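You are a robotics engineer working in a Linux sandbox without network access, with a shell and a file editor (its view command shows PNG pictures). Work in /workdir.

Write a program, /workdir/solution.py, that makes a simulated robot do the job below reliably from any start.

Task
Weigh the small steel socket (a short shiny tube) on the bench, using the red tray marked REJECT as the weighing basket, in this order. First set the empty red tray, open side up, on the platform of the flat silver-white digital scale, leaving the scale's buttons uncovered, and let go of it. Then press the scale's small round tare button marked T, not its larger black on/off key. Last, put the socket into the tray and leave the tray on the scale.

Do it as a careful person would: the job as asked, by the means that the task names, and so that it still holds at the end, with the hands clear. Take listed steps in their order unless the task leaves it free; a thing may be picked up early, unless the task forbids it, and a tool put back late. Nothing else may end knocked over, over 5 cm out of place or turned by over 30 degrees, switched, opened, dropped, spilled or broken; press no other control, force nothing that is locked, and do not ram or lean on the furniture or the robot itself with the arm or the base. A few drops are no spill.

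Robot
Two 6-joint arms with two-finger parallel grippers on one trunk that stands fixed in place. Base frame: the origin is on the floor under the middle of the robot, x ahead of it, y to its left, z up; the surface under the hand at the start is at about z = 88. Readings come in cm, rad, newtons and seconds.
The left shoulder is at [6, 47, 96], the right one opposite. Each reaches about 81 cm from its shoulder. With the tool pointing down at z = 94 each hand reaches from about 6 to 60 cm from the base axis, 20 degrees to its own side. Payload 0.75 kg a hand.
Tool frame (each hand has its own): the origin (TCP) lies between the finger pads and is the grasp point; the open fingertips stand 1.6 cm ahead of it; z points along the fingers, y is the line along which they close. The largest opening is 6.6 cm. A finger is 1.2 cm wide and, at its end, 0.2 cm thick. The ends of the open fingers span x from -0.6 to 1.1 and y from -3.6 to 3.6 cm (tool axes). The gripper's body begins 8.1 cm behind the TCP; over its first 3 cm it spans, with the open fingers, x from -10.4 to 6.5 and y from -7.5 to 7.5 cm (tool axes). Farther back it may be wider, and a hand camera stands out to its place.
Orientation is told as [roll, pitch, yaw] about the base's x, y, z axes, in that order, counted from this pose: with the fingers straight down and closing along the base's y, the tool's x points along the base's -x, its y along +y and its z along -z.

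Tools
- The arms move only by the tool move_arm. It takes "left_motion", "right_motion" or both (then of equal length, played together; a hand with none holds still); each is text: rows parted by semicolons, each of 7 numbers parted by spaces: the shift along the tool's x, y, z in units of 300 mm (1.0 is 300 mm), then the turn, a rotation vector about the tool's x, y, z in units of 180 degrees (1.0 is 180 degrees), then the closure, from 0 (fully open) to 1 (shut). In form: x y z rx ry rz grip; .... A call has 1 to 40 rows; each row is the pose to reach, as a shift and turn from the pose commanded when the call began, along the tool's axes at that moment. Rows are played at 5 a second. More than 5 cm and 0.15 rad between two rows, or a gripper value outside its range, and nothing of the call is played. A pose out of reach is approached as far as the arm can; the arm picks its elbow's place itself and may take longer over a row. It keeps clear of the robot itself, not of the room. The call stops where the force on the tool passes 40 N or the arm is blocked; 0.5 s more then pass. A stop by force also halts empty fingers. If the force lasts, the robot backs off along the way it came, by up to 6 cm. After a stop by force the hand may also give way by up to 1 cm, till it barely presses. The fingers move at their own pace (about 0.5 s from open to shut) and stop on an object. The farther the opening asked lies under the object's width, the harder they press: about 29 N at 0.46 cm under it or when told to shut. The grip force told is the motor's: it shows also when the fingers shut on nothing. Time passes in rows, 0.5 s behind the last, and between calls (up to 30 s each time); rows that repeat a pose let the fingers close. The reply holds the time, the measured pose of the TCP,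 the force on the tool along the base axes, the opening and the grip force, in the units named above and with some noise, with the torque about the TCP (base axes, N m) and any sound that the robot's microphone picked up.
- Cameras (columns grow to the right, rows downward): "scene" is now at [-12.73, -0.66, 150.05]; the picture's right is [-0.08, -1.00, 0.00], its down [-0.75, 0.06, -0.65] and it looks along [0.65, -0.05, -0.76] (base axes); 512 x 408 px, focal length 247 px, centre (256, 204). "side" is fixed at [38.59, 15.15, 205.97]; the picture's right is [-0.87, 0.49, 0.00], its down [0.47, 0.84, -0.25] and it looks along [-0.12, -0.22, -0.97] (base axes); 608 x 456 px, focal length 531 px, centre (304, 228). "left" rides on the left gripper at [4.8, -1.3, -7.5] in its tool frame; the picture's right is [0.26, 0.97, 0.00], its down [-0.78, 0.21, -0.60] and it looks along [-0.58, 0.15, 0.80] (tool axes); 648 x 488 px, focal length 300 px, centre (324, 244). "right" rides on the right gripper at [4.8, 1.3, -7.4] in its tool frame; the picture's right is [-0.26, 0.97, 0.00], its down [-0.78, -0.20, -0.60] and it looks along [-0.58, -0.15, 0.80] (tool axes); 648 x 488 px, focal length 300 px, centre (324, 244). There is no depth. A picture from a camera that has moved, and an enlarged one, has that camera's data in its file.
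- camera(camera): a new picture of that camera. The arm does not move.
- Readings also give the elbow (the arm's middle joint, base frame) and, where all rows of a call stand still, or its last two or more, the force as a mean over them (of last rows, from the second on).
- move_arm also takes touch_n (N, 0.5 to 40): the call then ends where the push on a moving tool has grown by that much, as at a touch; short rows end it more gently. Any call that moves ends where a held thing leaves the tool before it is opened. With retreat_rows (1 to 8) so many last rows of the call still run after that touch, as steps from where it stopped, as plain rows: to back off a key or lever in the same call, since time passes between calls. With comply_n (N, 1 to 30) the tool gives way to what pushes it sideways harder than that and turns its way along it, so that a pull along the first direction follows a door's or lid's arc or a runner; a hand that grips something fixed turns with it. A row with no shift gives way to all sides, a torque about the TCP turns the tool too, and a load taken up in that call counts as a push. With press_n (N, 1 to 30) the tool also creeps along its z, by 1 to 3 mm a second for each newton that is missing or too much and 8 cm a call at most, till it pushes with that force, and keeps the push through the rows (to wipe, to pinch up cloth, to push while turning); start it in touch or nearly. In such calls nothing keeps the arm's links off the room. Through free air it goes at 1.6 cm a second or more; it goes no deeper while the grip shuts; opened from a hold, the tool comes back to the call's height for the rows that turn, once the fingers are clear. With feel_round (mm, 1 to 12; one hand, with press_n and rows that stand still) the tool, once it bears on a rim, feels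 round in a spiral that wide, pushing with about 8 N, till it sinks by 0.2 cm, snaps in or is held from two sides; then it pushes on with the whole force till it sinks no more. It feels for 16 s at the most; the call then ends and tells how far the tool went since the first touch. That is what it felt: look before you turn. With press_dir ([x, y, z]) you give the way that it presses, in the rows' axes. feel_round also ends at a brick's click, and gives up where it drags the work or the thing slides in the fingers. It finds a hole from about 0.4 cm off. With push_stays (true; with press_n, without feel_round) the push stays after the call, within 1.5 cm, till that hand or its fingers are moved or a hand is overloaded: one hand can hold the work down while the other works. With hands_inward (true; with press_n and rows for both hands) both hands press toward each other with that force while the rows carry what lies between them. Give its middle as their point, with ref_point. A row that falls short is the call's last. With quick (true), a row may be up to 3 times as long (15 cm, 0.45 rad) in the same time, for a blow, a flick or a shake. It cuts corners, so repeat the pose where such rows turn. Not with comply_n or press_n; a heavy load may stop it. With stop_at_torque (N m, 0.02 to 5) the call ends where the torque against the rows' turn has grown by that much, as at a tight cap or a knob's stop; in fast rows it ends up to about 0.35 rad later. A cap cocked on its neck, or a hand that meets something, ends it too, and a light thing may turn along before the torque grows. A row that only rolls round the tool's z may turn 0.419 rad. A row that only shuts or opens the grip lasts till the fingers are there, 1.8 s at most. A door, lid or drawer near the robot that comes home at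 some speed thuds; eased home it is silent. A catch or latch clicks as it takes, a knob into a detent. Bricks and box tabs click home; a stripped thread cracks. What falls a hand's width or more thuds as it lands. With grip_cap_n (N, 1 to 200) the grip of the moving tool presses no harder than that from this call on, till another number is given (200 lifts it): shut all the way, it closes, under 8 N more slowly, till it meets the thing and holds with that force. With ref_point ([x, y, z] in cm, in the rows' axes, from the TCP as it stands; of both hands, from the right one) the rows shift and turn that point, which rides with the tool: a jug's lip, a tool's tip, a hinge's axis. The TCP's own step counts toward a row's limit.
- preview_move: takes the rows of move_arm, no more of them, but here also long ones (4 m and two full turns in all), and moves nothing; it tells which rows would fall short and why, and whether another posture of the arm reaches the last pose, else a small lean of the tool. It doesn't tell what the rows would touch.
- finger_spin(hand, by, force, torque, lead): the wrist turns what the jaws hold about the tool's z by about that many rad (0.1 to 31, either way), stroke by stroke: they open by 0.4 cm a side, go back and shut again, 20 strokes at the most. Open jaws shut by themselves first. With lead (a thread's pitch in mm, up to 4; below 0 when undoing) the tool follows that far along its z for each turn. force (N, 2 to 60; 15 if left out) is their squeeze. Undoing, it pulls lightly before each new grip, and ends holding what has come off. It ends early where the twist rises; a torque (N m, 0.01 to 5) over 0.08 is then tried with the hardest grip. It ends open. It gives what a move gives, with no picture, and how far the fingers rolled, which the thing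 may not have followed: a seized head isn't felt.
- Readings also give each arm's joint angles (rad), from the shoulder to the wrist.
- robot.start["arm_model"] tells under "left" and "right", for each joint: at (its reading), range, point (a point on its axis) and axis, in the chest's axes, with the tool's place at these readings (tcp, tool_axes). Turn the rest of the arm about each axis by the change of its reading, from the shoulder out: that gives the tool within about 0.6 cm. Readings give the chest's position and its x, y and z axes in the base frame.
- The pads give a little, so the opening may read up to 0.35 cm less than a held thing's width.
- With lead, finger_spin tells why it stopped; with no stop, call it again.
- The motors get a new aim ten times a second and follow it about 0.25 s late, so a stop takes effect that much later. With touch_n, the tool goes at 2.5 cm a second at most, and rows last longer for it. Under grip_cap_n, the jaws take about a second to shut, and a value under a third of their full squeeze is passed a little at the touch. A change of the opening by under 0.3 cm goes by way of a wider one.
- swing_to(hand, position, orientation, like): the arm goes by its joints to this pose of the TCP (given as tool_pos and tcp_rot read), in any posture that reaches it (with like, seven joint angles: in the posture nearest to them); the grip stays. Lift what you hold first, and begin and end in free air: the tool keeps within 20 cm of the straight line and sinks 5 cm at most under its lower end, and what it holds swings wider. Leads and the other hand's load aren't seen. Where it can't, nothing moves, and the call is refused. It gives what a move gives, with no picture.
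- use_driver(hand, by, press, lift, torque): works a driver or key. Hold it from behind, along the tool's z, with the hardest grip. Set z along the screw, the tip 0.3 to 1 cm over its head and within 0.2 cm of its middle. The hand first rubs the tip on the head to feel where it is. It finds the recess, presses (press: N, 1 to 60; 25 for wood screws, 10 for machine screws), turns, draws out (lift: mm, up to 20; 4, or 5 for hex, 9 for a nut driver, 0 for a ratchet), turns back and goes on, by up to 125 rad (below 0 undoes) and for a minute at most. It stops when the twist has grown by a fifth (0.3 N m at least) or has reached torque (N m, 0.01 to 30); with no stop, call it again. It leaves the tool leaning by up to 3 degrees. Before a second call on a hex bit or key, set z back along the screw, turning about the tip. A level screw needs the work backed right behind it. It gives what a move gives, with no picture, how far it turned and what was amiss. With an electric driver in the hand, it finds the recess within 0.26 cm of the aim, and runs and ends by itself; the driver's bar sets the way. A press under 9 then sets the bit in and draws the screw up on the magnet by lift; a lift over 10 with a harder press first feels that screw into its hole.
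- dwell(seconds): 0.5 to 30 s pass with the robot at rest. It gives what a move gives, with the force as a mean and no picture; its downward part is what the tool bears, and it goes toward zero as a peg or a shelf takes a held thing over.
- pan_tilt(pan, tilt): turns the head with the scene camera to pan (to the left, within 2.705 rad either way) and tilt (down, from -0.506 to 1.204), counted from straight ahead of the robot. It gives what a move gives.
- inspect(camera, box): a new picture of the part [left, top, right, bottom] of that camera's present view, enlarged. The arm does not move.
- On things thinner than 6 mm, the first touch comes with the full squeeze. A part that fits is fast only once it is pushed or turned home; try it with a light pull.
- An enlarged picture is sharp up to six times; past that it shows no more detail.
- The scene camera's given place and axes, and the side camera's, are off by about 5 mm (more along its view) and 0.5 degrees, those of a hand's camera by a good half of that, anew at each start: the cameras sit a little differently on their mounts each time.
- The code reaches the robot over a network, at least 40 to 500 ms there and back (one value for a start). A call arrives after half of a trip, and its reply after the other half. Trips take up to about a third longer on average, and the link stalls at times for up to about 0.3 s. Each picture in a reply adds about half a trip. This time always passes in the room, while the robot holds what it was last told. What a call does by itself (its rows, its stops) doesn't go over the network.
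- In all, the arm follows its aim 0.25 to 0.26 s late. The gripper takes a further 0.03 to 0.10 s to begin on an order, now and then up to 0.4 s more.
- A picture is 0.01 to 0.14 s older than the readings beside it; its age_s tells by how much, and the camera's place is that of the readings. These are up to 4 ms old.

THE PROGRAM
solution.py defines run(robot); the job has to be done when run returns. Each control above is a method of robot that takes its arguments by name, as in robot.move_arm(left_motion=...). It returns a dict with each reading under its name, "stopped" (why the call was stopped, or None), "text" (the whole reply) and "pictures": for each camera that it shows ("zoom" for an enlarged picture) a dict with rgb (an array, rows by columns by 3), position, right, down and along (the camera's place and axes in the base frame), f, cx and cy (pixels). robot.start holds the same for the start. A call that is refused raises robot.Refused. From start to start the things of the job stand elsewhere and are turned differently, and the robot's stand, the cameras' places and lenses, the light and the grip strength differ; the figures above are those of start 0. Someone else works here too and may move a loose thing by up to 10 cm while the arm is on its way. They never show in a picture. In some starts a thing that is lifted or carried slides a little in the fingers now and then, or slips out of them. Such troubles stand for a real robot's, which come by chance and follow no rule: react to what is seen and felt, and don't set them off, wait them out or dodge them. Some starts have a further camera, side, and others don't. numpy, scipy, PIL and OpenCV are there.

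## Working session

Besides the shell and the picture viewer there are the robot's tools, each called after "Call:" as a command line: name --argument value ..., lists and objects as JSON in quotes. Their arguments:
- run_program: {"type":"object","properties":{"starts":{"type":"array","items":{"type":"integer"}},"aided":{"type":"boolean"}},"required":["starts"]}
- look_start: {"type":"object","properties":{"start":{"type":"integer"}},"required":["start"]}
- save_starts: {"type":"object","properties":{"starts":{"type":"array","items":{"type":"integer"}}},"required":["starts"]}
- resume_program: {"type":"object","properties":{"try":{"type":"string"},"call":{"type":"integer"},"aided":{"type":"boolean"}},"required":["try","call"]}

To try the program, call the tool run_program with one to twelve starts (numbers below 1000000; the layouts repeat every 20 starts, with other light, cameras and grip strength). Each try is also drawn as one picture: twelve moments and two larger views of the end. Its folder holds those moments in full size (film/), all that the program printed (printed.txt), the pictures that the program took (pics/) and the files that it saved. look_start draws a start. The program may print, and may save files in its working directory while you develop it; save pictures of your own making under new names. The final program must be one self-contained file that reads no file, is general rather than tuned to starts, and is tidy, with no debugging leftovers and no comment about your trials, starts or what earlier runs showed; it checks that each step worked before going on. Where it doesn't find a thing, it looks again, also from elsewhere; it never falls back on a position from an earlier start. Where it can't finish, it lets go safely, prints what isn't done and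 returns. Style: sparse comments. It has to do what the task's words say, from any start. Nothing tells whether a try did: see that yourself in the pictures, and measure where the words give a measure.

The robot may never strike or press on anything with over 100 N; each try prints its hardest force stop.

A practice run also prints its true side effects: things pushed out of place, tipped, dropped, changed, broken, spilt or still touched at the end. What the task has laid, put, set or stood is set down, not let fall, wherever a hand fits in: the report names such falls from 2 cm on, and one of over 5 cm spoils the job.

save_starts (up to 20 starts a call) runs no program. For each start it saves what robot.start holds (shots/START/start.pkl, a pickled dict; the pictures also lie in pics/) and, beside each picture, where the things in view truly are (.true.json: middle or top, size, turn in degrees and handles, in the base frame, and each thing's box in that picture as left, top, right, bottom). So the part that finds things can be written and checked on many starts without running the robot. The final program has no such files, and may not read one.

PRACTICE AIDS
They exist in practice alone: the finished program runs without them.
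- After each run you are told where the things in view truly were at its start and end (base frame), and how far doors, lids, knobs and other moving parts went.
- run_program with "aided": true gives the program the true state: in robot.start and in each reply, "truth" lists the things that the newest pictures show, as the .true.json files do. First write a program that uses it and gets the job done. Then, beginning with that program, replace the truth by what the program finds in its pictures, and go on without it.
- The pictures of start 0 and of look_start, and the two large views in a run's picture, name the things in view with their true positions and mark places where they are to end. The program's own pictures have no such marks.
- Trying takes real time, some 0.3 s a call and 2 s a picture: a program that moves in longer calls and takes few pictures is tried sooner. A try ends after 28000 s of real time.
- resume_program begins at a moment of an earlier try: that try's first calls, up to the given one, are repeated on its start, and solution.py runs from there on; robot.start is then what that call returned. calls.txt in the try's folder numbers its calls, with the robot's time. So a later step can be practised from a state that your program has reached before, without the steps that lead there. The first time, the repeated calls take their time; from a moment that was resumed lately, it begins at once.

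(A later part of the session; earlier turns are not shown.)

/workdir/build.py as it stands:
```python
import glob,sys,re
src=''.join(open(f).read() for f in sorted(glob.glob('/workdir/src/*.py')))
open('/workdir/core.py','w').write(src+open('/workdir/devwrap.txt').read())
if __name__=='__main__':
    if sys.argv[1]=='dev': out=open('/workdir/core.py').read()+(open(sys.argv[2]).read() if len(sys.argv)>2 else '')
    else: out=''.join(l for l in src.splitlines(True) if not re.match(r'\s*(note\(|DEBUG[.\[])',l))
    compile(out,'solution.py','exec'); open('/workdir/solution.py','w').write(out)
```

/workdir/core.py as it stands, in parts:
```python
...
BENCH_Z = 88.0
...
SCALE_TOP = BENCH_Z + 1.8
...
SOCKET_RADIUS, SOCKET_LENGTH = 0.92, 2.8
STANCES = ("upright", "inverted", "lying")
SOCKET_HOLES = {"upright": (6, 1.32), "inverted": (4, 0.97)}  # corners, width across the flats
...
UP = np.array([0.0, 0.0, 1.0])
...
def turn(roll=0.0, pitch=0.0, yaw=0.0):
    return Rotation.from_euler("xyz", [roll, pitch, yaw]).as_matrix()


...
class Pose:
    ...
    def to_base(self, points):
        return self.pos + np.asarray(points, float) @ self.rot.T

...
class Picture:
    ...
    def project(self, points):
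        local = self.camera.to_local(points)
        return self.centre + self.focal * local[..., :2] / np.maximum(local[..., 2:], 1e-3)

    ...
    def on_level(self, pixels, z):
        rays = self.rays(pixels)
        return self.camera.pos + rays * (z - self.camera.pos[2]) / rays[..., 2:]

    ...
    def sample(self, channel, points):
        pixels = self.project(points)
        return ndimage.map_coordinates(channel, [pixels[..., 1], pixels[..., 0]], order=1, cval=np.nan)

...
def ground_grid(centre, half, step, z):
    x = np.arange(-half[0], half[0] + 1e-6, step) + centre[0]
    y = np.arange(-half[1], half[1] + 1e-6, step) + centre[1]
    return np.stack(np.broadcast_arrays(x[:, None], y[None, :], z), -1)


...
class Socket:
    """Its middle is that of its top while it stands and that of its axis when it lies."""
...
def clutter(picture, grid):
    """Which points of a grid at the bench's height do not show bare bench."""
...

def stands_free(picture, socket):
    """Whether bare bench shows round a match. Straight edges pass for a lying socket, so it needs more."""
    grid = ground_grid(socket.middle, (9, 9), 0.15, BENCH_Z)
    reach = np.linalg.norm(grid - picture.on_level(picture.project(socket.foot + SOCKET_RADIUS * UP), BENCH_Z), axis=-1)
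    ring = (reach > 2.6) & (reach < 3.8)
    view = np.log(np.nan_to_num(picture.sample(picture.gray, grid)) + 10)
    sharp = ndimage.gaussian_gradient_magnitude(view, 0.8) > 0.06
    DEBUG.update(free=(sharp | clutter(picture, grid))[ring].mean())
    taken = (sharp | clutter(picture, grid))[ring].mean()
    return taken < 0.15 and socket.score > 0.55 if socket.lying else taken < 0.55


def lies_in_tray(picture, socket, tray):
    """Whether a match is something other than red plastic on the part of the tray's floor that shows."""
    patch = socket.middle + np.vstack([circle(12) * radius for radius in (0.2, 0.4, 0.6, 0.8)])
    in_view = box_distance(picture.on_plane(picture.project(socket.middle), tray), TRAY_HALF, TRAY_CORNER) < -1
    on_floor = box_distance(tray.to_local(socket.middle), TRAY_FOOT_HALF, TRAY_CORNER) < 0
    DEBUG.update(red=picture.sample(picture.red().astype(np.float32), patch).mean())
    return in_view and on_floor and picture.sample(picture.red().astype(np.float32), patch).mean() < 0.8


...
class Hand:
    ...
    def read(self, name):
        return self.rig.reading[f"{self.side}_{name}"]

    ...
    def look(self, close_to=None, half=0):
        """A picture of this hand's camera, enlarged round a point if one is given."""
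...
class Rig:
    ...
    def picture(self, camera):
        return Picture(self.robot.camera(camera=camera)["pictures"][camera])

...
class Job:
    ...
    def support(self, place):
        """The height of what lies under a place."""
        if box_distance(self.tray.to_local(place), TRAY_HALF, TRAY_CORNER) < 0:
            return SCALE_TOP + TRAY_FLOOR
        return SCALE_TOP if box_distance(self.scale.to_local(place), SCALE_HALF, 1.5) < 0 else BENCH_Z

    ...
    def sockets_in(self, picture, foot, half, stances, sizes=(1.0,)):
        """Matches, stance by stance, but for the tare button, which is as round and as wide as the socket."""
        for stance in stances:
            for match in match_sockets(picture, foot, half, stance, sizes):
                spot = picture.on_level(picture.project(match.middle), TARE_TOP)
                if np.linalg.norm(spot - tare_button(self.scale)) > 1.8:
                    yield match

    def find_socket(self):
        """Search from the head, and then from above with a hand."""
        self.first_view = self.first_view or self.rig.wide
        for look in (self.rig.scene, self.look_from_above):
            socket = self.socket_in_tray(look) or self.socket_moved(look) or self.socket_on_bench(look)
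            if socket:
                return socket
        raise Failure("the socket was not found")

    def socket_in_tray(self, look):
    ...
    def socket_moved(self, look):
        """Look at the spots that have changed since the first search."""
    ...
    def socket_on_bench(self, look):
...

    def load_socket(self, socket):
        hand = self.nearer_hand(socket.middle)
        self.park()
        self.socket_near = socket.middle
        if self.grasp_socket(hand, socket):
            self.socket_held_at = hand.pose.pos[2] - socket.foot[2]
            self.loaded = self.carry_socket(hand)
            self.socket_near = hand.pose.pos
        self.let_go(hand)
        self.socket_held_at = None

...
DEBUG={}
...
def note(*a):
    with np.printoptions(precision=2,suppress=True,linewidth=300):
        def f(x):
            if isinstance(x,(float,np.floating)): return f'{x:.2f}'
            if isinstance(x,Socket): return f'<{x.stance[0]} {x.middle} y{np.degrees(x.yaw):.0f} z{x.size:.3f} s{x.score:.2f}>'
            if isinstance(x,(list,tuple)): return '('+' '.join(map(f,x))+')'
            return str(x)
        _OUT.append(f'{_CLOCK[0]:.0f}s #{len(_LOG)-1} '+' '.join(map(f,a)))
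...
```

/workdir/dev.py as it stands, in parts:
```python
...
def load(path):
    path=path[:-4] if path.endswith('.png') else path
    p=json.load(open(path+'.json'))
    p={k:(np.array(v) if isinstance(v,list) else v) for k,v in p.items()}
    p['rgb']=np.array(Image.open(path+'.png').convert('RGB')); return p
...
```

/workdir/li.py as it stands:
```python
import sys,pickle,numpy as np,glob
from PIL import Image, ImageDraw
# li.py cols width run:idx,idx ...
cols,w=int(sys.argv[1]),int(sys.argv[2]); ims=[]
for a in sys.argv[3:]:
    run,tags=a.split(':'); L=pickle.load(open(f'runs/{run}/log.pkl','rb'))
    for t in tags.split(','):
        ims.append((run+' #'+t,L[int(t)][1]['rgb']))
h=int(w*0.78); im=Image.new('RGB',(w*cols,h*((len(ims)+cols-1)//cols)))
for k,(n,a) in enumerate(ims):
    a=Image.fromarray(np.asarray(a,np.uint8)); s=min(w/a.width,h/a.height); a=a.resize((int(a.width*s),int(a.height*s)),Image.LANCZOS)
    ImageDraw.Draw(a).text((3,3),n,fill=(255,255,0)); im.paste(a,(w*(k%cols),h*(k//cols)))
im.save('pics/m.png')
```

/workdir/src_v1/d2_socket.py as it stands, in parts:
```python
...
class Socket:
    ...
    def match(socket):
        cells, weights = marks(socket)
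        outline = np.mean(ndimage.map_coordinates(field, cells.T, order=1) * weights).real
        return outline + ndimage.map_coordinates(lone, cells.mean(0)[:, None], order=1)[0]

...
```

```bash
cd /workdir && cat src/b_tray.py src/c_scale.py; cat devwrap.txt; cat x_drop.py
```

```text
# ---- Seeing the tray. Its pose is that of the middle of its rim. ----

def largest_patch(mask):
    labels, count = ndimage.label(ndimage.binary_opening(mask))
    if count == 0:
        return labels > 0
    return labels == 1 + np.bincount(labels.ravel())[1:].argmax()


def convex_outline(mask):
    """The pixels of a mask's border that lie on its convex hull, and which of them face down."""
    hull = np.zeros(mask.shape, np.uint8)
    if mask.any():
        cv2.fillConvexPoly(hull, cv2.convexHull(np.argwhere(mask)[:, ::-1].astype(np.int32)), 1)
    border = mask & ~ndimage.binary_erosion(mask, border_value=1)
    border &= ~ndimage.binary_erosion(hull, iterations=3, border_value=1)
    rows, cols = np.nonzero(border)
    rise, across = np.gradient(ndimage.gaussian_filter(hull.astype(float), 4))
    faces_down = -rise[rows, cols] > 0.6 * np.abs(across[rows, cols])
    return np.c_[cols, rows].astype(float)[::2], faces_down[::2]


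def off_rim(picture, pixels, tray):
    return box_distance(picture.on_plane(pixels, tray), TRAY_HALF, TRAY_CORNER)


def off_silhouette(picture, pixels, tray):
    foot = box_distance(picture.on_plane(pixels, tray, -TRAY_HEIGHT), TRAY_FOOT_HALF, TRAY_CORNER)
    return np.minimum(off_rim(picture, pixels, tray), foot)


def rim_points():
    """Points round the rim's outer edge and their outward normals, side by side."""
    straight = TRAY_HALF - TRAY_CORNER
    bend = np.radians([30, 10] + [0] * 26 + [10, 30]) * np.repeat([-1, 1], 15)
    normals = np.c_[np.cos(bend), np.sin(bend), np.zeros(30)]
    along = np.clip(np.linspace(-1.16, 1.16, 30), -1, 1) * straight
    points = np.c_[np.full(30, straight), along, np.zeros(30)] + TRAY_CORNER * normals
    quarters = [turn(yaw=k * np.pi / 2).T for k in range(4)]
    return np.vstack([points @ q for q in quarters]), np.vstack([normals @ q for q in quarters])


def spot_tray(picture):
    """A rough pose from the largest red patch within reach."""
    grid = ground_grid((40, 0), (30, 70), 0.5, BENCH_Z + TRAY_HEIGHT / 2)
    patch = largest_patch(picture.sample(picture.red().astype(np.float32), grid) > 0.5)
    if patch.sum() * 0.25 < TRAY_HALF ** 2:
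        return None
    centre, _, degrees = cv2.minAreaRect(grid[patch][:, :2].astype(np.float32))
    return Pose(at_height(centre, BENCH_Z + TRAY_HEIGHT), turn(yaw=wrap(np.radians(degrees), np.pi / 2)))


def fit_tray(picture, guess):
    """The tray's full pose in an enlarged scene picture, or None if its rim is not there."""
    red = largest_patch(picture.red())
    if red.sum() < 3000:
        return None
    light = np.percentile(picture.gray[red], 90)
    shade = np.clip(np.where(red, picture.gray, 0) / light, 0.4, None)

    def refit(pose, misses, scale):
        def residuals(change):
            return np.r_[misses(pose.nudged(change)), 0.1 * scale * change[:3], scale * change[3:]]
        return pose.nudged(robust_fit(residuals, 6, scale))

    # The scale mirrors the near wall, so on that side only the lit rim is trusted.
    far, down = convex_outline(red)
    far = far[~down]
    near, down = convex_outline(largest_patch(cv2.GaussianBlur(shade, (0, 0), 1) > 0.75))
    near = near[down]
    pose = guess
    for scale in (1.5, 0.3):
        pose = refit(pose, lambda p: np.r_[off_silhouette(picture, far, p), off_rim(picture, near, p)], scale)

    outer, normals = rim_points()
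    points, normals = np.r_[outer, outer - TRAY_RIM * normals], np.r_[-normals, normals]
    inset = np.repeat([0.0, TRAY_RIM], len(outer))
    for reach in (0.9, 0.5):
        pixels, rise = picture.edges(shade, pose.to_base(points), normals @ pose.rot.T, reach, 0.1)
        seen = rise > 0.1
        pose = refit(pose, lambda p: off_rim(picture, pixels[seen], p) + inset[seen], 0.08)
    good = seen & (np.abs(off_rim(picture, pixels, pose) + inset) < 0.15)
    sides = good.reshape(2, 4, -1).any(0).sum(1)
    DEBUG.update(pixels=pixels, good=good, outline=np.r_[far, near], sides=sides, rms=np.median(np.abs(off_rim(picture, pixels, pose) + inset)[good]))
    if sides.min() < 3 or sides.sum() < 65 or pose.tilt > 0.6:
        return None
    return Pose(pose.pos, pose.rot @ turn(yaw=wrap(pose.yaw, np.pi / 2) - pose.yaw))


def fit_wall(picture, tray):
    """The tray, shifted sideways and turned so that its left wall lies where a hand's camera sees it."""
    pixels, _ = convex_outline(largest_patch(picture.red()))
    local = picture.on_plane(pixels, tray)
    pixels = pixels[(picture.rays(pixels)[:, 2] < 0) & (np.abs(local[:, 0]) < 8) & (np.abs(local[:, 1] - TRAY_HALF) < 5)]
    if len(pixels) < 25:
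        return None
    middle = np.array([0, TRAY_HALF, 0])

    def moved(change):
        rot = turn(yaw=change[1]) @ tray.rot
        return Pose(tray.to_base(middle + [0, change[0], 0]) - rot @ middle, rot)

    change = robust_fit(lambda c: np.r_[off_silhouette(picture, pixels, moved(c)), 0.05 * c[0], c[1]], 2, 0.2)
    fits = np.abs(off_silhouette(picture, pixels, moved(change))) < 0.2
    DEBUG.update(outline=pixels, change=change, fits=fits.mean())
    return moved(change) if fits.mean() > 0.6 and abs(change[1]) < 0.25 else None


# ---- Seeing the scale. Its pose is that of the middle of its top, x away from the buttons. ----

def disc(radius):
    size = 2 * int(radius) + 1
    return cv2.getStructuringElement(cv2.MORPH_ELLIPSE, (size, size))


def peaks(score, grid, spacing, count, floor=-np.inf):
    score, found = score.copy(), []
    while len(found) < count and score.max() > floor:
        found.append(grid[np.unravel_index(score.argmax(), score.shape)])
        score[np.linalg.norm(grid - found[-1], axis=-1) < spacing] = -np.inf
    return found


def spot_scale(picture):
    """The middles of the palest scale-sized patches within reach."""
    grid = ground_grid((40, 0), (30, 70), 0.5, SCALE_TOP)
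    pale = np.nan_to_num(picture.sample(picture.rgb.min(-1), grid))
    return peaks(ndimage.uniform_filter(pale, 44, mode="constant"), grid, 20, 5)


def dark_discs(picture, near, half):
    """Pixel and diameter of each round dark spot of a button's size at the height of the scale."""
    step = 0.06
    grid = ground_grid(near, (half, half), step, TARE_TOP)
    view = np.nan_to_num(picture.sample(picture.rgb[..., 0], grid))
    ground = cv2.morphologyEx(view, cv2.MORPH_CLOSE, np.ones((int(3.4 / step),) * 2, np.uint8))
    found = []
    for darkness in (0.55, 0.45, 0.65, 0.35):
        spots = cv2.morphologyEx((view < darkness * ground).astype(np.uint8), cv2.MORPH_CLOSE, disc(0.2 / step))
        spots = ndimage.binary_fill_holes(spots).astype(np.uint8)
        labels, _ = ndimage.label(cv2.morphologyEx(spots, cv2.MORPH_OPEN, disc(0.5 / step)))
        for number, box in enumerate(ndimage.find_objects(labels), 1):
            points = grid[box][labels[box] == number]
            middle, diameter = points.mean(0), 2 * step * np.sqrt(len(points) / np.pi)
            is_round = np.linalg.norm(points - middle, axis=1).max() < 0.65 * diameter
            if is_round and 1.5 < diameter < 2.8 and all(np.linalg.norm(middle - m) > 1 for m, _ in found):
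                found.append((middle, diameter))
    return [(picture.project(middle), diameter) for middle, diameter in found]


def fit_scale(picture, near):
    """The scale's pose from its pair of buttons, the smaller on the right; None if they are not there."""
    spots = dark_discs(picture, near, 22)
    DEBUG.update(spots=spots)
    best, best_light = None, 0.0
    for (tare, tare_size), (key, key_size) in itertools.permutations(spots, 2):
        tare, key = picture.on_level(tare, SCALE_TOP + 0.15), picture.on_level(key, SCALE_TOP + 0.35)
        gap = np.linalg.norm(key - tare)
        if abs(gap - BUTTON_GAP) > 0.6 or tare_size > 2.1 or key_size < max(2.05, 1.12 * tare_size):
            continue
        rot = turn(yaw=np.arctan2(tare[0] - key[0], key[1] - tare[1]))
        scale = Pose(at_height((tare + key) / 2 - BUTTON_ROW * rot[:, 0], SCALE_TOP), rot)
        strip = scale.to_base(ground_grid((BUTTON_ROW - 2.2, 0), (0.5, 10), 0.5, 0))
        light = np.percentile(np.nan_to_num(picture.sample(picture.rgb[..., 0], strip)), 20)
        if light > max(best_light, 0.35 * np.percentile(picture.gray, 90)):
            best, best_light = scale, light
            DEBUG.update(gap=gap, sizes=(tare_size, key_size), light=light)
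    return best


def tare_button(scale):
    return at_height(scale.to_base([BUTTON_ROW, -BUTTON_GAP / 2, 0]), TARE_TOP)

DEBUG={}
import pickle as _pk, traceback as _tb
_OUT=[]; _LOG=[]; _CLOCK=[0]
def note(*a):
    with np.printoptions(precision=2,suppress=True,linewidth=300):
        def f(x):
            if isinstance(x,(float,np.floating)): return f'{x:.2f}'
            if isinstance(x,Socket): return f'<{x.stance[0]} {x.middle} y{np.degrees(x.yaw):.0f} z{x.size:.3f} s{x.score:.2f}>'
            if isinstance(x,(list,tuple)): return '('+' '.join(map(f,x))+')'
            return str(x)
        _OUT.append(f'{_CLOCK[0]:.0f}s #{len(_LOG)-1} '+' '.join(map(f,a)))
class _Rec:
    def __init__(s,robot):
        s._r=robot; s.start=robot.start; s.Refused=robot.Refused; s.known={t['name']:t for t in robot.start.get('truth',[])}; s.last=robot.start
    def __getattr__(s,name):
        def call(**kw):
            r=getattr(s._r,name)(**kw)
            if 'clock' in r: _CLOCK[0]=r['clock']
            if 'left_tool_pos' in r: s.last=r
            for t in r.get('truth',[]): s.known[t['name']]=t
            for p in r.get('pictures',{}).values():
                _LOG.append((kw.get('camera','')+':'+'>'.join(f.name for f in _tb.extract_stack()[-6:-1]),p,dict(s.known),{k:v for k,v in s.last.items() if k not in('pictures','truth','text')}))
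            return r
        return call
_run=run
def run(robot):
    try: _run(_Rec(robot))
    finally:
        open('out.txt','w').write('\n'.join(_OUT)+'\n'); _pk.dump(_LOG,open('log.pkl','wb'))

import zlib as _z
class _Faulty:
    """Practice only: opens the fingers part of the way through the first carry of the socket."""
    def __init__(s,rec):
        s._r=rec; s.start=rec.start; s.Refused=rec.Refused; s.count=0
        s.rng=np.random.default_rng(_z.crc32(rec.start['pictures']['scene']['rgb'].tobytes()))
    def __getattr__(s,name): return getattr(s._r,name)
    def move_arm(s,**kw):
        if any(f.name=='carry_socket' for f in _tb.extract_stack()):
            s.count+=1
            if s.count==2:
                key=[k for k in kw if k.endswith('motion')][0]
                rows=[r.split() for r in kw[key].split(';')]
                k=int(s.rng.uniform(*_SPAN)*len(rows)); note('FORCED DROP at row',k,len(rows))
                tilt=s.rng.normal(size=2); tilt*=_TILT/np.linalg.norm(tilt); kw['quick']=True
                for i,r in enumerate(rows):
                    for j in (0,1): r[3+j]=f'{float(r[3+j])+tilt[j]/np.pi*min(1,(i+1)/max(k,2)):.5f}'
                for r in rows[k:k+2]: r[-1]='0.55'
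                rows=rows[:k+2]+[rows[min(k+1,len(rows)-1)][:6]+['1']]*3
                kw[key]='; '.join(' '.join(r) for r in rows)
                r=dict(s._r.move_arm(**kw)); r['stopped']=r['stopped'] or 'stopped in row 0: forced'; return r
        return s._r.move_arm(**kw)
_SPAN=(0.25,0.85); _TILT=0.45
_run0=_run
def _run(rec): _run0(_Faulty(rec))
```

```bash
cd /workdir && python3 - <<'E'
import pickle
L=pickle.load(open('runs/015_start30/log.pkl','rb'))
for i in (58,60,77,78,79,80,81,82,83,84): print(i,L[i][0],L[i][1]['rgb'].shape)
E
python3 li.py 2 700 015_start30:58,77,80,83
```

```text
58 scene:work>find_tray>views>scene>picture (408, 512, 3)
60 scene:work>find_scale>views>scene>picture (408, 512, 3)
77 scene:work>find_tray>views>scene>picture (408, 512, 3)
78 scene:work>find_tray>see_tray>scene>enlarged (408, 512, 3)
79 scene:work>find_scale>views>scene>picture (408, 512, 3)
80 scene:run>work>find_scale>scene>enlarged (408, 512, 3)
81 scene:work>find_socket>socket_in_tray>scene>enlarged (408, 512, 3)
82 scene:work>find_socket>socket_moved>scene>enlarged (408, 512, 3)
83 scene:work>find_socket>socket_on_bench>scene>enlarged (408, 512, 3)
84 scene:work>find_socket>socket_on_bench>scene>enlarged (408, 512, 3)
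```

View /workdir/pics/m.png

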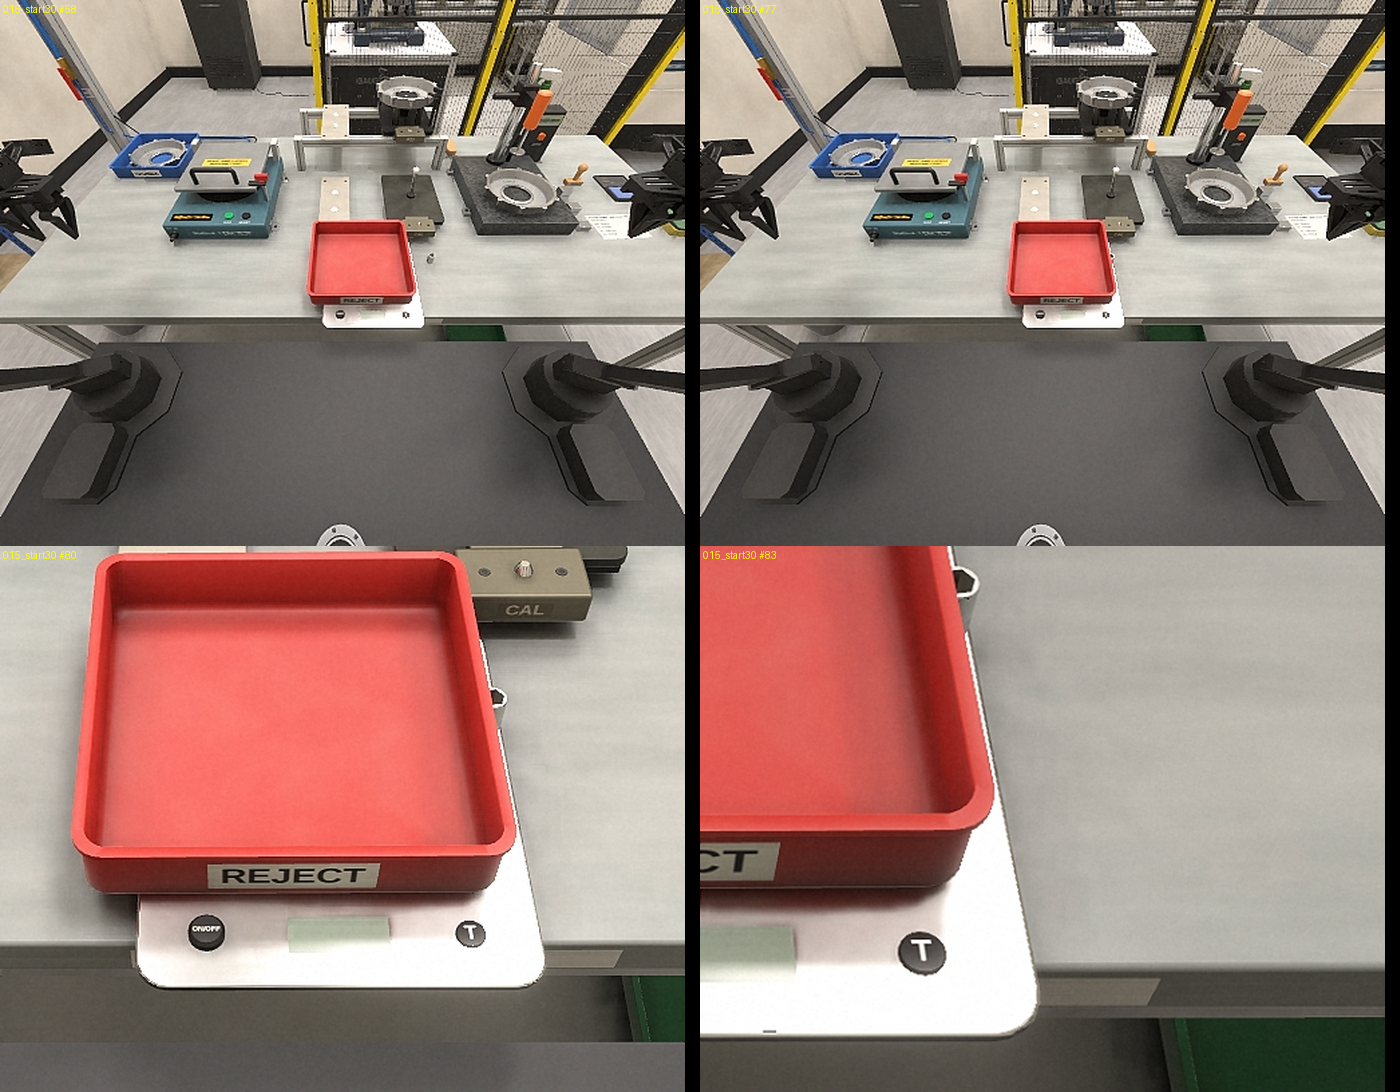

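```bash
cd /workdir && echo "--- upright, rejected"; grep -h "on bench? <u" runs/01[2-5]*/out.txt runs/00[89]*/out.txt | grep False | sed 's/^[0-9]*s #[0-9]* //' | sort -u | head -40; echo "--- upright accepted (score, free)"; grep -h "on bench? <u" runs/01[2-5]*/out.txt runs/00[89]*/out.txt | grep True | sed 's/.* s\([0-9.]*\)> \([0-9.]*\) True \(.*\)/\1,\3/' | tr '\n' ' '; echo; echo "--- lying accepted"; grep "on bench? <l" runs/01[0-5]*/out.txt | grep True | sed 's/runs.//; s/.out.txt:[0-9]*s #/ #/' | cut -c1-120 | head -50
```

```text
--- upright, rejected
on bench? <u [ 30.9  -15.99  90.8 ] y24 z1.016 s0.57> 89.80 False 0.70
on bench? <u [ 30.9  -15.99  90.8 ] y25 z1.017 s0.57> 89.80 False 0.70
on bench? <u [ 30.9  -15.99  90.8 ] y25 z1.018 s0.57> 89.80 False 0.70
on bench? <u [ 39.75 -18.45  90.8 ] y40 z1.015 s0.48> 89.80 False 0.59
on bench? <u [ 39.75 -18.45  90.8 ] y40 z1.017 s0.47> 89.80 False 0.59
on bench? <u [ 39.75 -18.45  90.8 ] y40 z1.017 s0.48> 89.80 False 0.59
on bench? <u [ 39.75 -18.45  90.8 ] y40 z1.019 s0.47> 89.80 False 0.59
on bench? <u [ 39.75 -18.45  90.8 ] y40 z1.019 s0.48> 89.80 False 0.59
on bench? <u [ 39.75 -18.45  90.8 ] y40 z1.021 s0.47> 89.80 False 0.59
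on bench? <u [ 39.75 -18.45  90.8 ] y40 z1.022 s0.48> 89.80 False 0.58
on bench? <u [ 39.75 -18.45  90.8 ] y40 z1.024 s0.47> 89.80 False 0.58
on bench? <u [ 39.75 -18.45  90.8 ] y40 z1.027 s0.48> 89.80 False 0.58
on bench? <u [ 39.75 -18.47  90.8 ] y33 z1.007 s0.47> 89.80 False 0.59
on bench? <u [ 39.75 -18.47  90.8 ] y34 z1.003 s0.47> 89.80 False 0.59
on bench? <u [ 39.76 -18.44  90.8 ] y40 z1.027 s0.48> 89.80 False 0.59
on bench? <u [ 39.76 -18.44  90.8 ] y40 z1.031 s0.48> 89.80 False 0.58
on bench? <u [ 39.76 -18.45  90.8 ] y40 z1.021 s0.48> 89.80 False 0.59
on bench? <u [ 39.76 -18.45  90.8 ] y40 z1.022 s0.48> 89.80 False 0.58
--- upright accepted (score, free)
0.62,0.19 0.56,0.02 0.58,0.22 0.52,0.05 0.54,0.05 0.63,0.15 0.58,0.03 0.55,0.05 0.64,0.05 0.61,0.03 0.72,0.07 0.69,0.22 0.63,0.10 0.55,0.02 0.58,0.04 0.57,0.03 0.55,0.04 0.55,0.04 0.54,0.04 0.56,0.03 0.59,0.05 0.58,0.04 0.61,0.07 0.64,0.04 0.58,0.49 0.58,0.49 0.58,0.49 0.58,0.49 0.42,0.49 0.58,0.49 0.58,0.49 0.58,0.49 0.42,0.49 0.68,0.30 0.64,0.06 0.62,0.15 0.58,0.40 0.57,0.37 0.54,0.04 0.54,0.07 0.52,0.03 0.60,0.07 0.48,0.03 0.68,0.30 0.65,0.15 0.60,0.29 0.52,0.03 0.69,0.09 0.52,0.03 0.56,0.30 0.76,0.22 0.77,0.02 0.56,0.04 0.57,0.05 0.59,0.08 0.61,0.29 0.52,0.06 0.62,0.05 0.58,0.31 0.52,0.03 0.58,0.31 0.58,0.30 0.63,0.07 0.58,0.04 0.67,0.10 
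--- lying accepted
013_start7 #78 on bench? <l [ 19.67 -46.54  88.92] y90 z0.934 s0.62> 88.00 True 0.27
013_start7 #108 on bench? <l [ 19.65 -50.1   88.92] y90 z0.911 s0.64> 88.00 True 0.21
013_start7 #142 on bench? <l [ 19.62 -58.55  88.92] y90 z0.934 s0.63> 88.00 True 0.19
013_start7 #176 on bench? <l [ 19.62 -58.83  88.92] y90 z0.934 s0.64> 88.00 True 0.20
013_start7 #208 on bench? <l [ 19.65 -49.07  88.92] y90 z0.917 s0.63> 88.00 True 0.26
013_start7 #232 on bench? <l [ 19.67 -46.79  88.92] y90 z0.934 s0.62> 88.00 True 0.26
013_start7 #266 on bench? <l [ 19.66 -50.01  88.92] y90 z0.924 s0.63> 88.00 True 0.21
014_start6 #100 on bench? <l [ 30.19 -41.67  88.92] y90 z1.025 s0.51> 88.00 True 0.10
014_start6 #125 on bench? <l [ 30.13 -40.66  88.92] y90 z0.968 s0.44> 88.00 True 0.10
014_start6 #152 on bench? <l [ 30.17 -42.08  88.92] y90 z1.005 s0.48> 88.00 True 0.10
014_start6 #177 on bench? <l [ 30.04 -45.75  88.92] y90 z0.932 s0.47> 88.00 True 0.10
014_start6 #202 on bench? <l [ 30.2  -41.71  88.92] y90 z1.028 s0.51> 88.00 True 0.10
014_start6 #227 on bench? <l [ 30.19 -42.09  88.92] y90 z1.022 s0.50> 88.00 True 0.10
015_start30 #96 on bench? <l [ 20.58 -70.78  88.92] y90 z1.039 s0.60> 88.00 True 0.14
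015_start30 #131 on bench? <l [ 20.52 -66.95  88.92] y90 z0.981 s0.62> 88.00 True 0.11
015_start30 #160 on bench? <l [ 20.58 -70.96  88.92] y90 z1.039 s0.58> 88.00 True 0.14
015_start30 #195 on bench? <l [ 20.53 -70.45  88.92] y90 z0.989 s0.66> 88.00 True 0.14
015_start30 #230 on bench? <l [ 20.52 -70.59  88.92] y90 z0.980 s0.66> 88.00 True 0.13
015_start30 #265 on bench? <l [ 20.53 -67.2   88.92] y90 z0.986 s0.63> 88.00 True 0.11
015_start30 #300 on bench? <l [ 20.53 -70.59  88.92] y90 z0.986 s0.67> 88.00 True 0.14
015_start30 #335 on bench? <l [ 20.54 -70.71  88.92] y90 z0.997 s0.67> 88.00 True 0.13
```

```bash
cd /workdir && rm -rf src_v3 && cp -r src src_v3 && python3 - <<'E'
import re
p='src/d2_socket.py'; s=open(p).read()
a=s.index('def stands_free'); b=s.index('def lies_in_tray')
s=s[:a]+'''def stands_free(picture, socket):
    """Whether bare bench shows round a match. A straight edge passes for a lying socket, but runs on at its ends."""
    grid = ground_grid(socket.middle, (9, 9), 0.15, BENCH_Z)
    middle = picture.on_level(picture.project(socket.foot + SOCKET_RADIUS * UP), BENCH_Z)
    offsets = (grid - middle) @ turn(yaw=socket.yaw)
    ring = np.abs(np.linalg.norm(offsets, axis=-1) - 3.2) < 0.6
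    view = np.log(np.nan_to_num(picture.sample(picture.gray, grid)) + 10)
    taken = (ndimage.gaussian_gradient_magnitude(view, 0.8) > 0.06) | clutter(picture, grid)
    DEBUG.update(free=(taken[ring].mean(), taken[ring & (np.abs(offsets[..., 1]) < 1.4)].mean()))
    if socket.lying:
        return socket.score > 0.55 and taken[ring & (np.abs(offsets[..., 1]) < 1.4)].mean() < 0.08
    return taken[ring].mean() < 0.55


'''+s[b:]
open(p,'w').write(s)
p='src/f_job.py'; s=open(p).read()
s=s.replace('''            socket = self.socket_in_tray(look) or self.socket_moved(look) or self.socket_on_bench(look)
            if socket:
                return socket
''','''            for search in (self.socket_in_tray, self.socket_moved, self.socket_on_bench, self.socket_on_scale):
                socket = search(look)
                if socket:
                    return socket
''')
s=s.replace('''    def load_socket(self, socket):''','''    def socket_on_scale(self, look):
        for side in (-1, 1):
            place = self.scale.to_base([0, 8 * side, 0])
            for socket in self.sockets_in(look(place, 15), place, 14, ("upright", "inverted")):
                note("on scale?", socket, self.support(socket.middle))
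                if self.support(socket.middle) == SCALE_TOP:
                    return socket
        return None

    def load_socket(self, socket):''')
open(p,'w').write(s)
E
python3 build.py dev
cat > t14.py <<'E'
import pickle,glob,re,sys
from core import *
import core
def parse(m):
    st={'l':'lying','u':'upright','i':'inverted'}[m.group(1)]
    return Socket(np.array([float(x) for x in m.group(2).split()]),st,np.radians(float(m.group(3))),float(m.group(4)),float(m.group(5)))
for f in sorted(glob.glob('runs/01[0-5]*/out.txt')):
    rows=[l for l in open(f) if ('moved <l' in l) or ('on bench? <l' in l and ' 88.00 ' in l)]
    if not rows: continue
    L=pickle.load(open(f.replace('out.txt','log.pkl'),'rb'))
    n=0;acc=0
    for l in rows:
        i=int(re.search(r'#(\d+)',l).group(1)); s=parse(re.search(r'<(\w) \[(.*?)\] y(\S+) z(\S+) s(\S+)>',l))
        if 'moved' in l:
            pic=Picture(L[i][1]); r=stands_free(pic,s); print(f[5:-8],'MOVED',s.middle,s.score,r,np.round(DEBUG['free'],2))
        elif s.score>0.5 and n<60:
            # pick the logged picture in which the match is most central
            best=None
            for j in range(max(0,i-14),i+1):
                if 'socket_on_bench' not in L[j][0]: continue
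                pic=Picture(L[j][1]); d=np.abs(pic.project(s.middle)/np.array(pic.gray.shape[::-1])-0.5).max()
                if best is None or d<best[0]: best=(d,pic)
            if best is None: continue
            n+=1; r=stands_free(best[1],s)
            if r or DEBUG['free'][1]<0.2: print(f[5:-8],'bench',s.middle,s.score,r,np.round(DEBUG['free'],2))
E
python3 t14.py 2>&1 | head -70
```

```text
014_start1 MOVED [ 27.47 -15.75  91.12] 0.43 False [0.47 0.27]
014_start6 MOVED [ 42.03 -18.71  88.92] 0.51 False [0.67 0.83]
014_start6 MOVED [ 42.07 -18.72  88.92] 0.52 False [0.68 0.84]
014_start6 bench [32.45  5.1  88.92] 0.52 False [0.34 0.15]
014_start6 bench [ 30.19 -41.67  88.92] 0.51 False [0.09 0.19]
014_start6 bench [ 30.2  -41.71  88.92] 0.51 False [0.09 0.19]
015_start1 bench [ 57.83 -30.42  88.92] 0.53 False [0.35 0.16]
015_start1 bench [ 23.78 -28.51  88.92] 0.51 False [0. 0.]
015_start1 bench [ 55.9  -17.12  88.92] 0.51 False [0. 0.]
015_start1 bench [ 24.68 -45.83  88.92] 0.51 False [0.12 0.  ]
015_start1 bench [ 61.13 -31.16  88.92] 0.55 False [0.07 0.12]
015_start1 bench [58.44 21.61 88.92] 0.52 False [0.36 0.06]
015_start15 MOVED [ 44.37 -27.93  88.92] 0.66 False [0.44 0.26]
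015_start15 MOVED [ 44.37 -27.93  88.92] 0.67 False [0.43 0.26]
015_start15 MOVED [ 44.38 -27.93  88.92] 0.66 False [0.44 0.27]
015_start15 MOVED [ 44.21 -27.85  88.92] 0.53 False [0.38 0.11]
015_start6 MOVED [ 46.64 -24.97  88.92] 0.72 False [0.04 0.11]
```

```bash
cd /workdir && python3 - <<'E'
p='src/d2_socket.py'; s=open(p).read()
s=s.replace("return socket.score > 0.55 and taken[ring & (np.abs(offsets[..., 1]) < 1.4)].mean() < 0.08","return socket.score > 0.57 and taken[ring & (np.abs(offsets[..., 1]) < 1.4)].mean() < 0.15")
open(p,'w').write(s)
E
python3 build.py dev x_drop.py; grep -n "" runs/015_start30/calls.txt | sed -n 125,160p | cut -c1-150
```

```text
125:125 125.9 s inspect
126:126 127.7 s move_arm
127:127 127.8 s camera
128:128 128.0 s inspect
129:129 129.1 s move_arm
130:130 129.2 s camera
131:131 129.4 s inspect
132:132 131.3 s move_arm
133:133 131.4 s camera
134:134 131.6 s inspect
135:135 133.6 s move_arm
136:136 135.6 s move_arm
137:137 138.6 s move_arm
138:138 139.8 s move_arm
139:139 143.4 s move_arm
140:140 144.2 s swing_to
141:141 144.3 s camera
142:142 144.5 s inspect
143:143 144.7 s camera
144:144 144.9 s inspect
145:145 145.3 s inspect
146:146 148.1 s inspect
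147:147 148.6 s inspect
148:148 149.4 s inspect
149:149 150.2 s inspect
150:150 150.9 s inspect
151:151 151.6 s inspect
152:152 152.2 s inspect
153:153 152.8 s inspect
154:154 153.5 s inspect
155:155 154.1 s inspect
156:156 154.7 s inspect
157:157 155.4 s inspect
158:158 156.0 s inspect
159:159 156.6 s inspect
160:160 157.2 s inspect
```

Call:
run_program --starts '[30,15,6]'

```text
start 30: the program ran to its end; ended at 165 s after 151 calls; force stops 0; side effects: none; picture: runs/016_start30/film.png
truly, at the start (base frame, cm): parts tray middle [34.1, 22.6, 90.5], turned -68.0 degrees; parts scale pan top [34.5, -7.5, 89.8], turned -90.0 degrees; parts scale tare button middle [21.6, -15.3, 89.9], slid to -0.0 (shut 0.0, open 0.2); socket middle [39.8, -24.7, 89.4], turned -171.0 degrees; scale power key middle [21.6, 0.3, 90.1], slid to -0.0 (shut 0.0, open 0.3); parts scale middle [32.7, -7.5, 88.9], turned -90.0 degrees; tester reset button middle [52.2, 28.0, 94.4], slid to -0.0 (shut 0.0, open 0.3); leak test button middle [52.2, 33.0, 94.4], slid to -0.0 (shut 0.0, open 0.3); lid latch middle [60.0, 23.8, 101.2], turned to 0.0 degrees (shut 0.0, open 95.0)
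truly, at the end (base frame, cm): parts tray middle [36.5, -4.8, 92.3], turned -91.0 degrees; parts scale pan top [34.5, -7.5, 89.8], turned -90.0 degrees; parts scale tare button middle [21.6, -15.3, 89.9], slid to -0.0 (shut 0.0, open 0.2); socket middle [34.7, -7.3, 91.0], turned 57.0 degrees; tester power switch middle [47.4, 49.2, 90.8], turned to 40.0 degrees (shut -40.0, open 40.0); leak test button middle [52.2, 33.0, 94.4], slid to -0.0 (shut 0.0, open 0.3); tester reset button middle [52.2, 28.0, 94.4], slid to -0.0 (shut 0.0, open 0.3); setting block middle [53.0, -73.5, 89.0], turned -94.0 degrees; cast housing middle [62.8, -55.0, 94.7], turned -90.0 degrees
truly, parts that move: parts scale tare button slides from 0 (shut) to 2 (open) mm: -0 at the start, -0 to 2 on the way, -0 at the end; scale power key slides from 0 (shut) to 3 (open) mm: -0 at the start, -0 to -0 on the way, -0 at the end; tester reset button slides from 0 (shut) to 3 (open) mm: -0 at the start, -0 to -0 on the way, -0 at the end; leak test button slides from 0 (shut) to 3 (open) mm: -0 at the start, -0 to -0 on the way, -0 at the end; lid latch turns from 0 (shut) to 95 (open) degrees: 0 at the start, 0 to 0 on the way, 0 at the end; tester power switch turns from -40 (shut) to 40 (open) degrees: 40 at the start, 40 to 40 on the way, 40 at the end; leak tester lid turns from 0 (shut) to 100 (open) degrees: -0 at the start, -0 to -0 on the way, -0 at the end
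Done: the tray is on the scale, the scale was tared and the socket is in the tray.

start 15: the program ran to its end; ended at 255 s after 190 calls; force stops 0; side effects: none; picture: runs/016_start15/film.png
truly, at the start (base frame, cm): parts tray middle [40.5, 24.1, 90.5], turned 93.0 degrees; parts scale pan top [39.5, -12.5, 89.8], turned -90.0 degrees; parts scale tare button middle [26.6, -20.3, 89.9], slid to -0.0 (shut 0.0, open 0.2); socket middle [29.4, -34.1, 89.4], turned 141.0 degrees; scale power key middle [26.6, -4.7, 90.1], slid to -0.0 (shut 0.0, open 0.3); parts scale middle [37.7, -12.5, 88.9], turned -90.0 degrees; tester reset button middle [57.2, 23.0, 94.4], slid to -0.0 (shut 0.0, open 0.3); leak test button middle [57.2, 28.0, 94.4], slid to -0.0 (shut 0.0, open 0.3); lid latch middle [65.0, 18.8, 101.2], turned to 0.0 degrees (shut 0.0, open 95.0)
truly, at the end (base frame, cm): parts tray middle [41.4, -9.3, 92.3], turned 89.0 degrees; parts scale pan top [39.5, -12.5, 89.8], turned -90.0 degrees; parts scale tare button middle [26.6, -20.3, 89.9], slid to -0.0 (shut 0.0, open 0.2); socket middle [39.0, -12.8, 91.0], turned -50.0 degrees; tester power switch middle [52.4, 44.2, 90.8], turned to 40.0 degrees (shut -40.0, open 40.0); leak test button middle [57.2, 28.0, 94.4], slid to -0.0 (shut 0.0, open 0.3)
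truly, parts that move: parts scale tare button slides from 0 (shut) to 2 (open) mm: -0 at the start, -0 to 2 on the way, -0 at the end; scale power key slides from 0 (shut) to 3 (open) mm: -0 at the start, -0 to -0 on the way, -0 at the end; tester reset button slides from 0 (shut) to 3 (open) mm: -0 at the start, -0 to -0 on the way, -0 at the end; leak test button slides from 0 (shut) to 3 (open) mm: -0 at the start, -0 to -0 on the way, -0 at the end; lid latch turns from 0 (shut) to 95 (open) degrees: 0 at the start, 0 to 0 on the way, 0 at the end; tester power switch turns from -40 (shut) to 40 (open) degrees: 40 at the start, 40 to 40 on the way, 40 at the end; leak tester lid turns from 0 (shut) to 100 (open) degrees: -0 at the start, -0 to -0 on the way, -0 at the end
Done: the tray is on the scale, the scale was tared and the socket is in the tray.

start 6: the program ran to its end; ended at 181 s after 135 calls; force stops 0; side effects: none; picture: runs/016_start6/film.png
truly, at the start (base frame, cm): parts tray middle [44.4, 24.2, 90.5], turned 17.0 degrees; parts scale pan top [44.5, -7.5, 89.8], turned -90.0 degrees; parts scale tare button middle [31.6, -15.3, 89.9], slid to -0.0 (shut 0.0, open 0.2); socket middle [46.9, -25.0, 89.4], turned -138.0 degrees; scale power key middle [31.6, 0.3, 90.1], slid to -0.0 (shut 0.0, open 0.3); parts scale middle [42.7, -7.5, 88.9], turned -90.0 degrees; tester reset button middle [62.2, 28.0, 94.4], slid to -0.0 (shut 0.0, open 0.3)
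truly, at the end (base frame, cm): parts tray middle [46.7, -4.4, 92.3], turned 1.0 degrees; parts scale pan top [44.5, -7.5, 89.8], turned -90.0 degrees; parts scale tare button middle [31.6, -15.3, 89.9], slid to -0.0 (shut 0.0, open 0.2); socket middle [44.0, -9.0, 91.0], turned -44.0 degrees; tester power switch middle [57.4, 49.2, 90.8], turned to 40.0 degrees (shut -40.0, open 40.0)
truly, parts that move: parts scale tare button slides from 0 (shut) to 2 (open) mm: -0 at the start, -0 to 2 on the way, -0 at the end; scale power key slides from 0 (shut) to 3 (open) mm: -0 at the start, -0 to -0 on the way, -0 at the end; tester reset button slides from 0 (shut) to 3 (open) mm: -0 at the start, -0 to -0 on the way, -0 at the end; tester power switch turns from -40 (shut) to 40 (open) degrees: 40 at the start, 40 to 40 on the way, 40 at the end; leak test button slides from 0 (shut) to 3 (open) mm: -0 at the start, -0 to -0 on the way, -0 at the end; lid latch turns from 0 (shut) to 95 (open) degrees: 0 at the start, 0 to 0 on the way, 0 at the end; leak tester lid turns from 0 (shut) to 100 (open) degrees: -0 at the start, -0 to -0 on the way, -0 at the end
Done: the tray is on the scale, the scale was tared and the socket is in the tray.
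```

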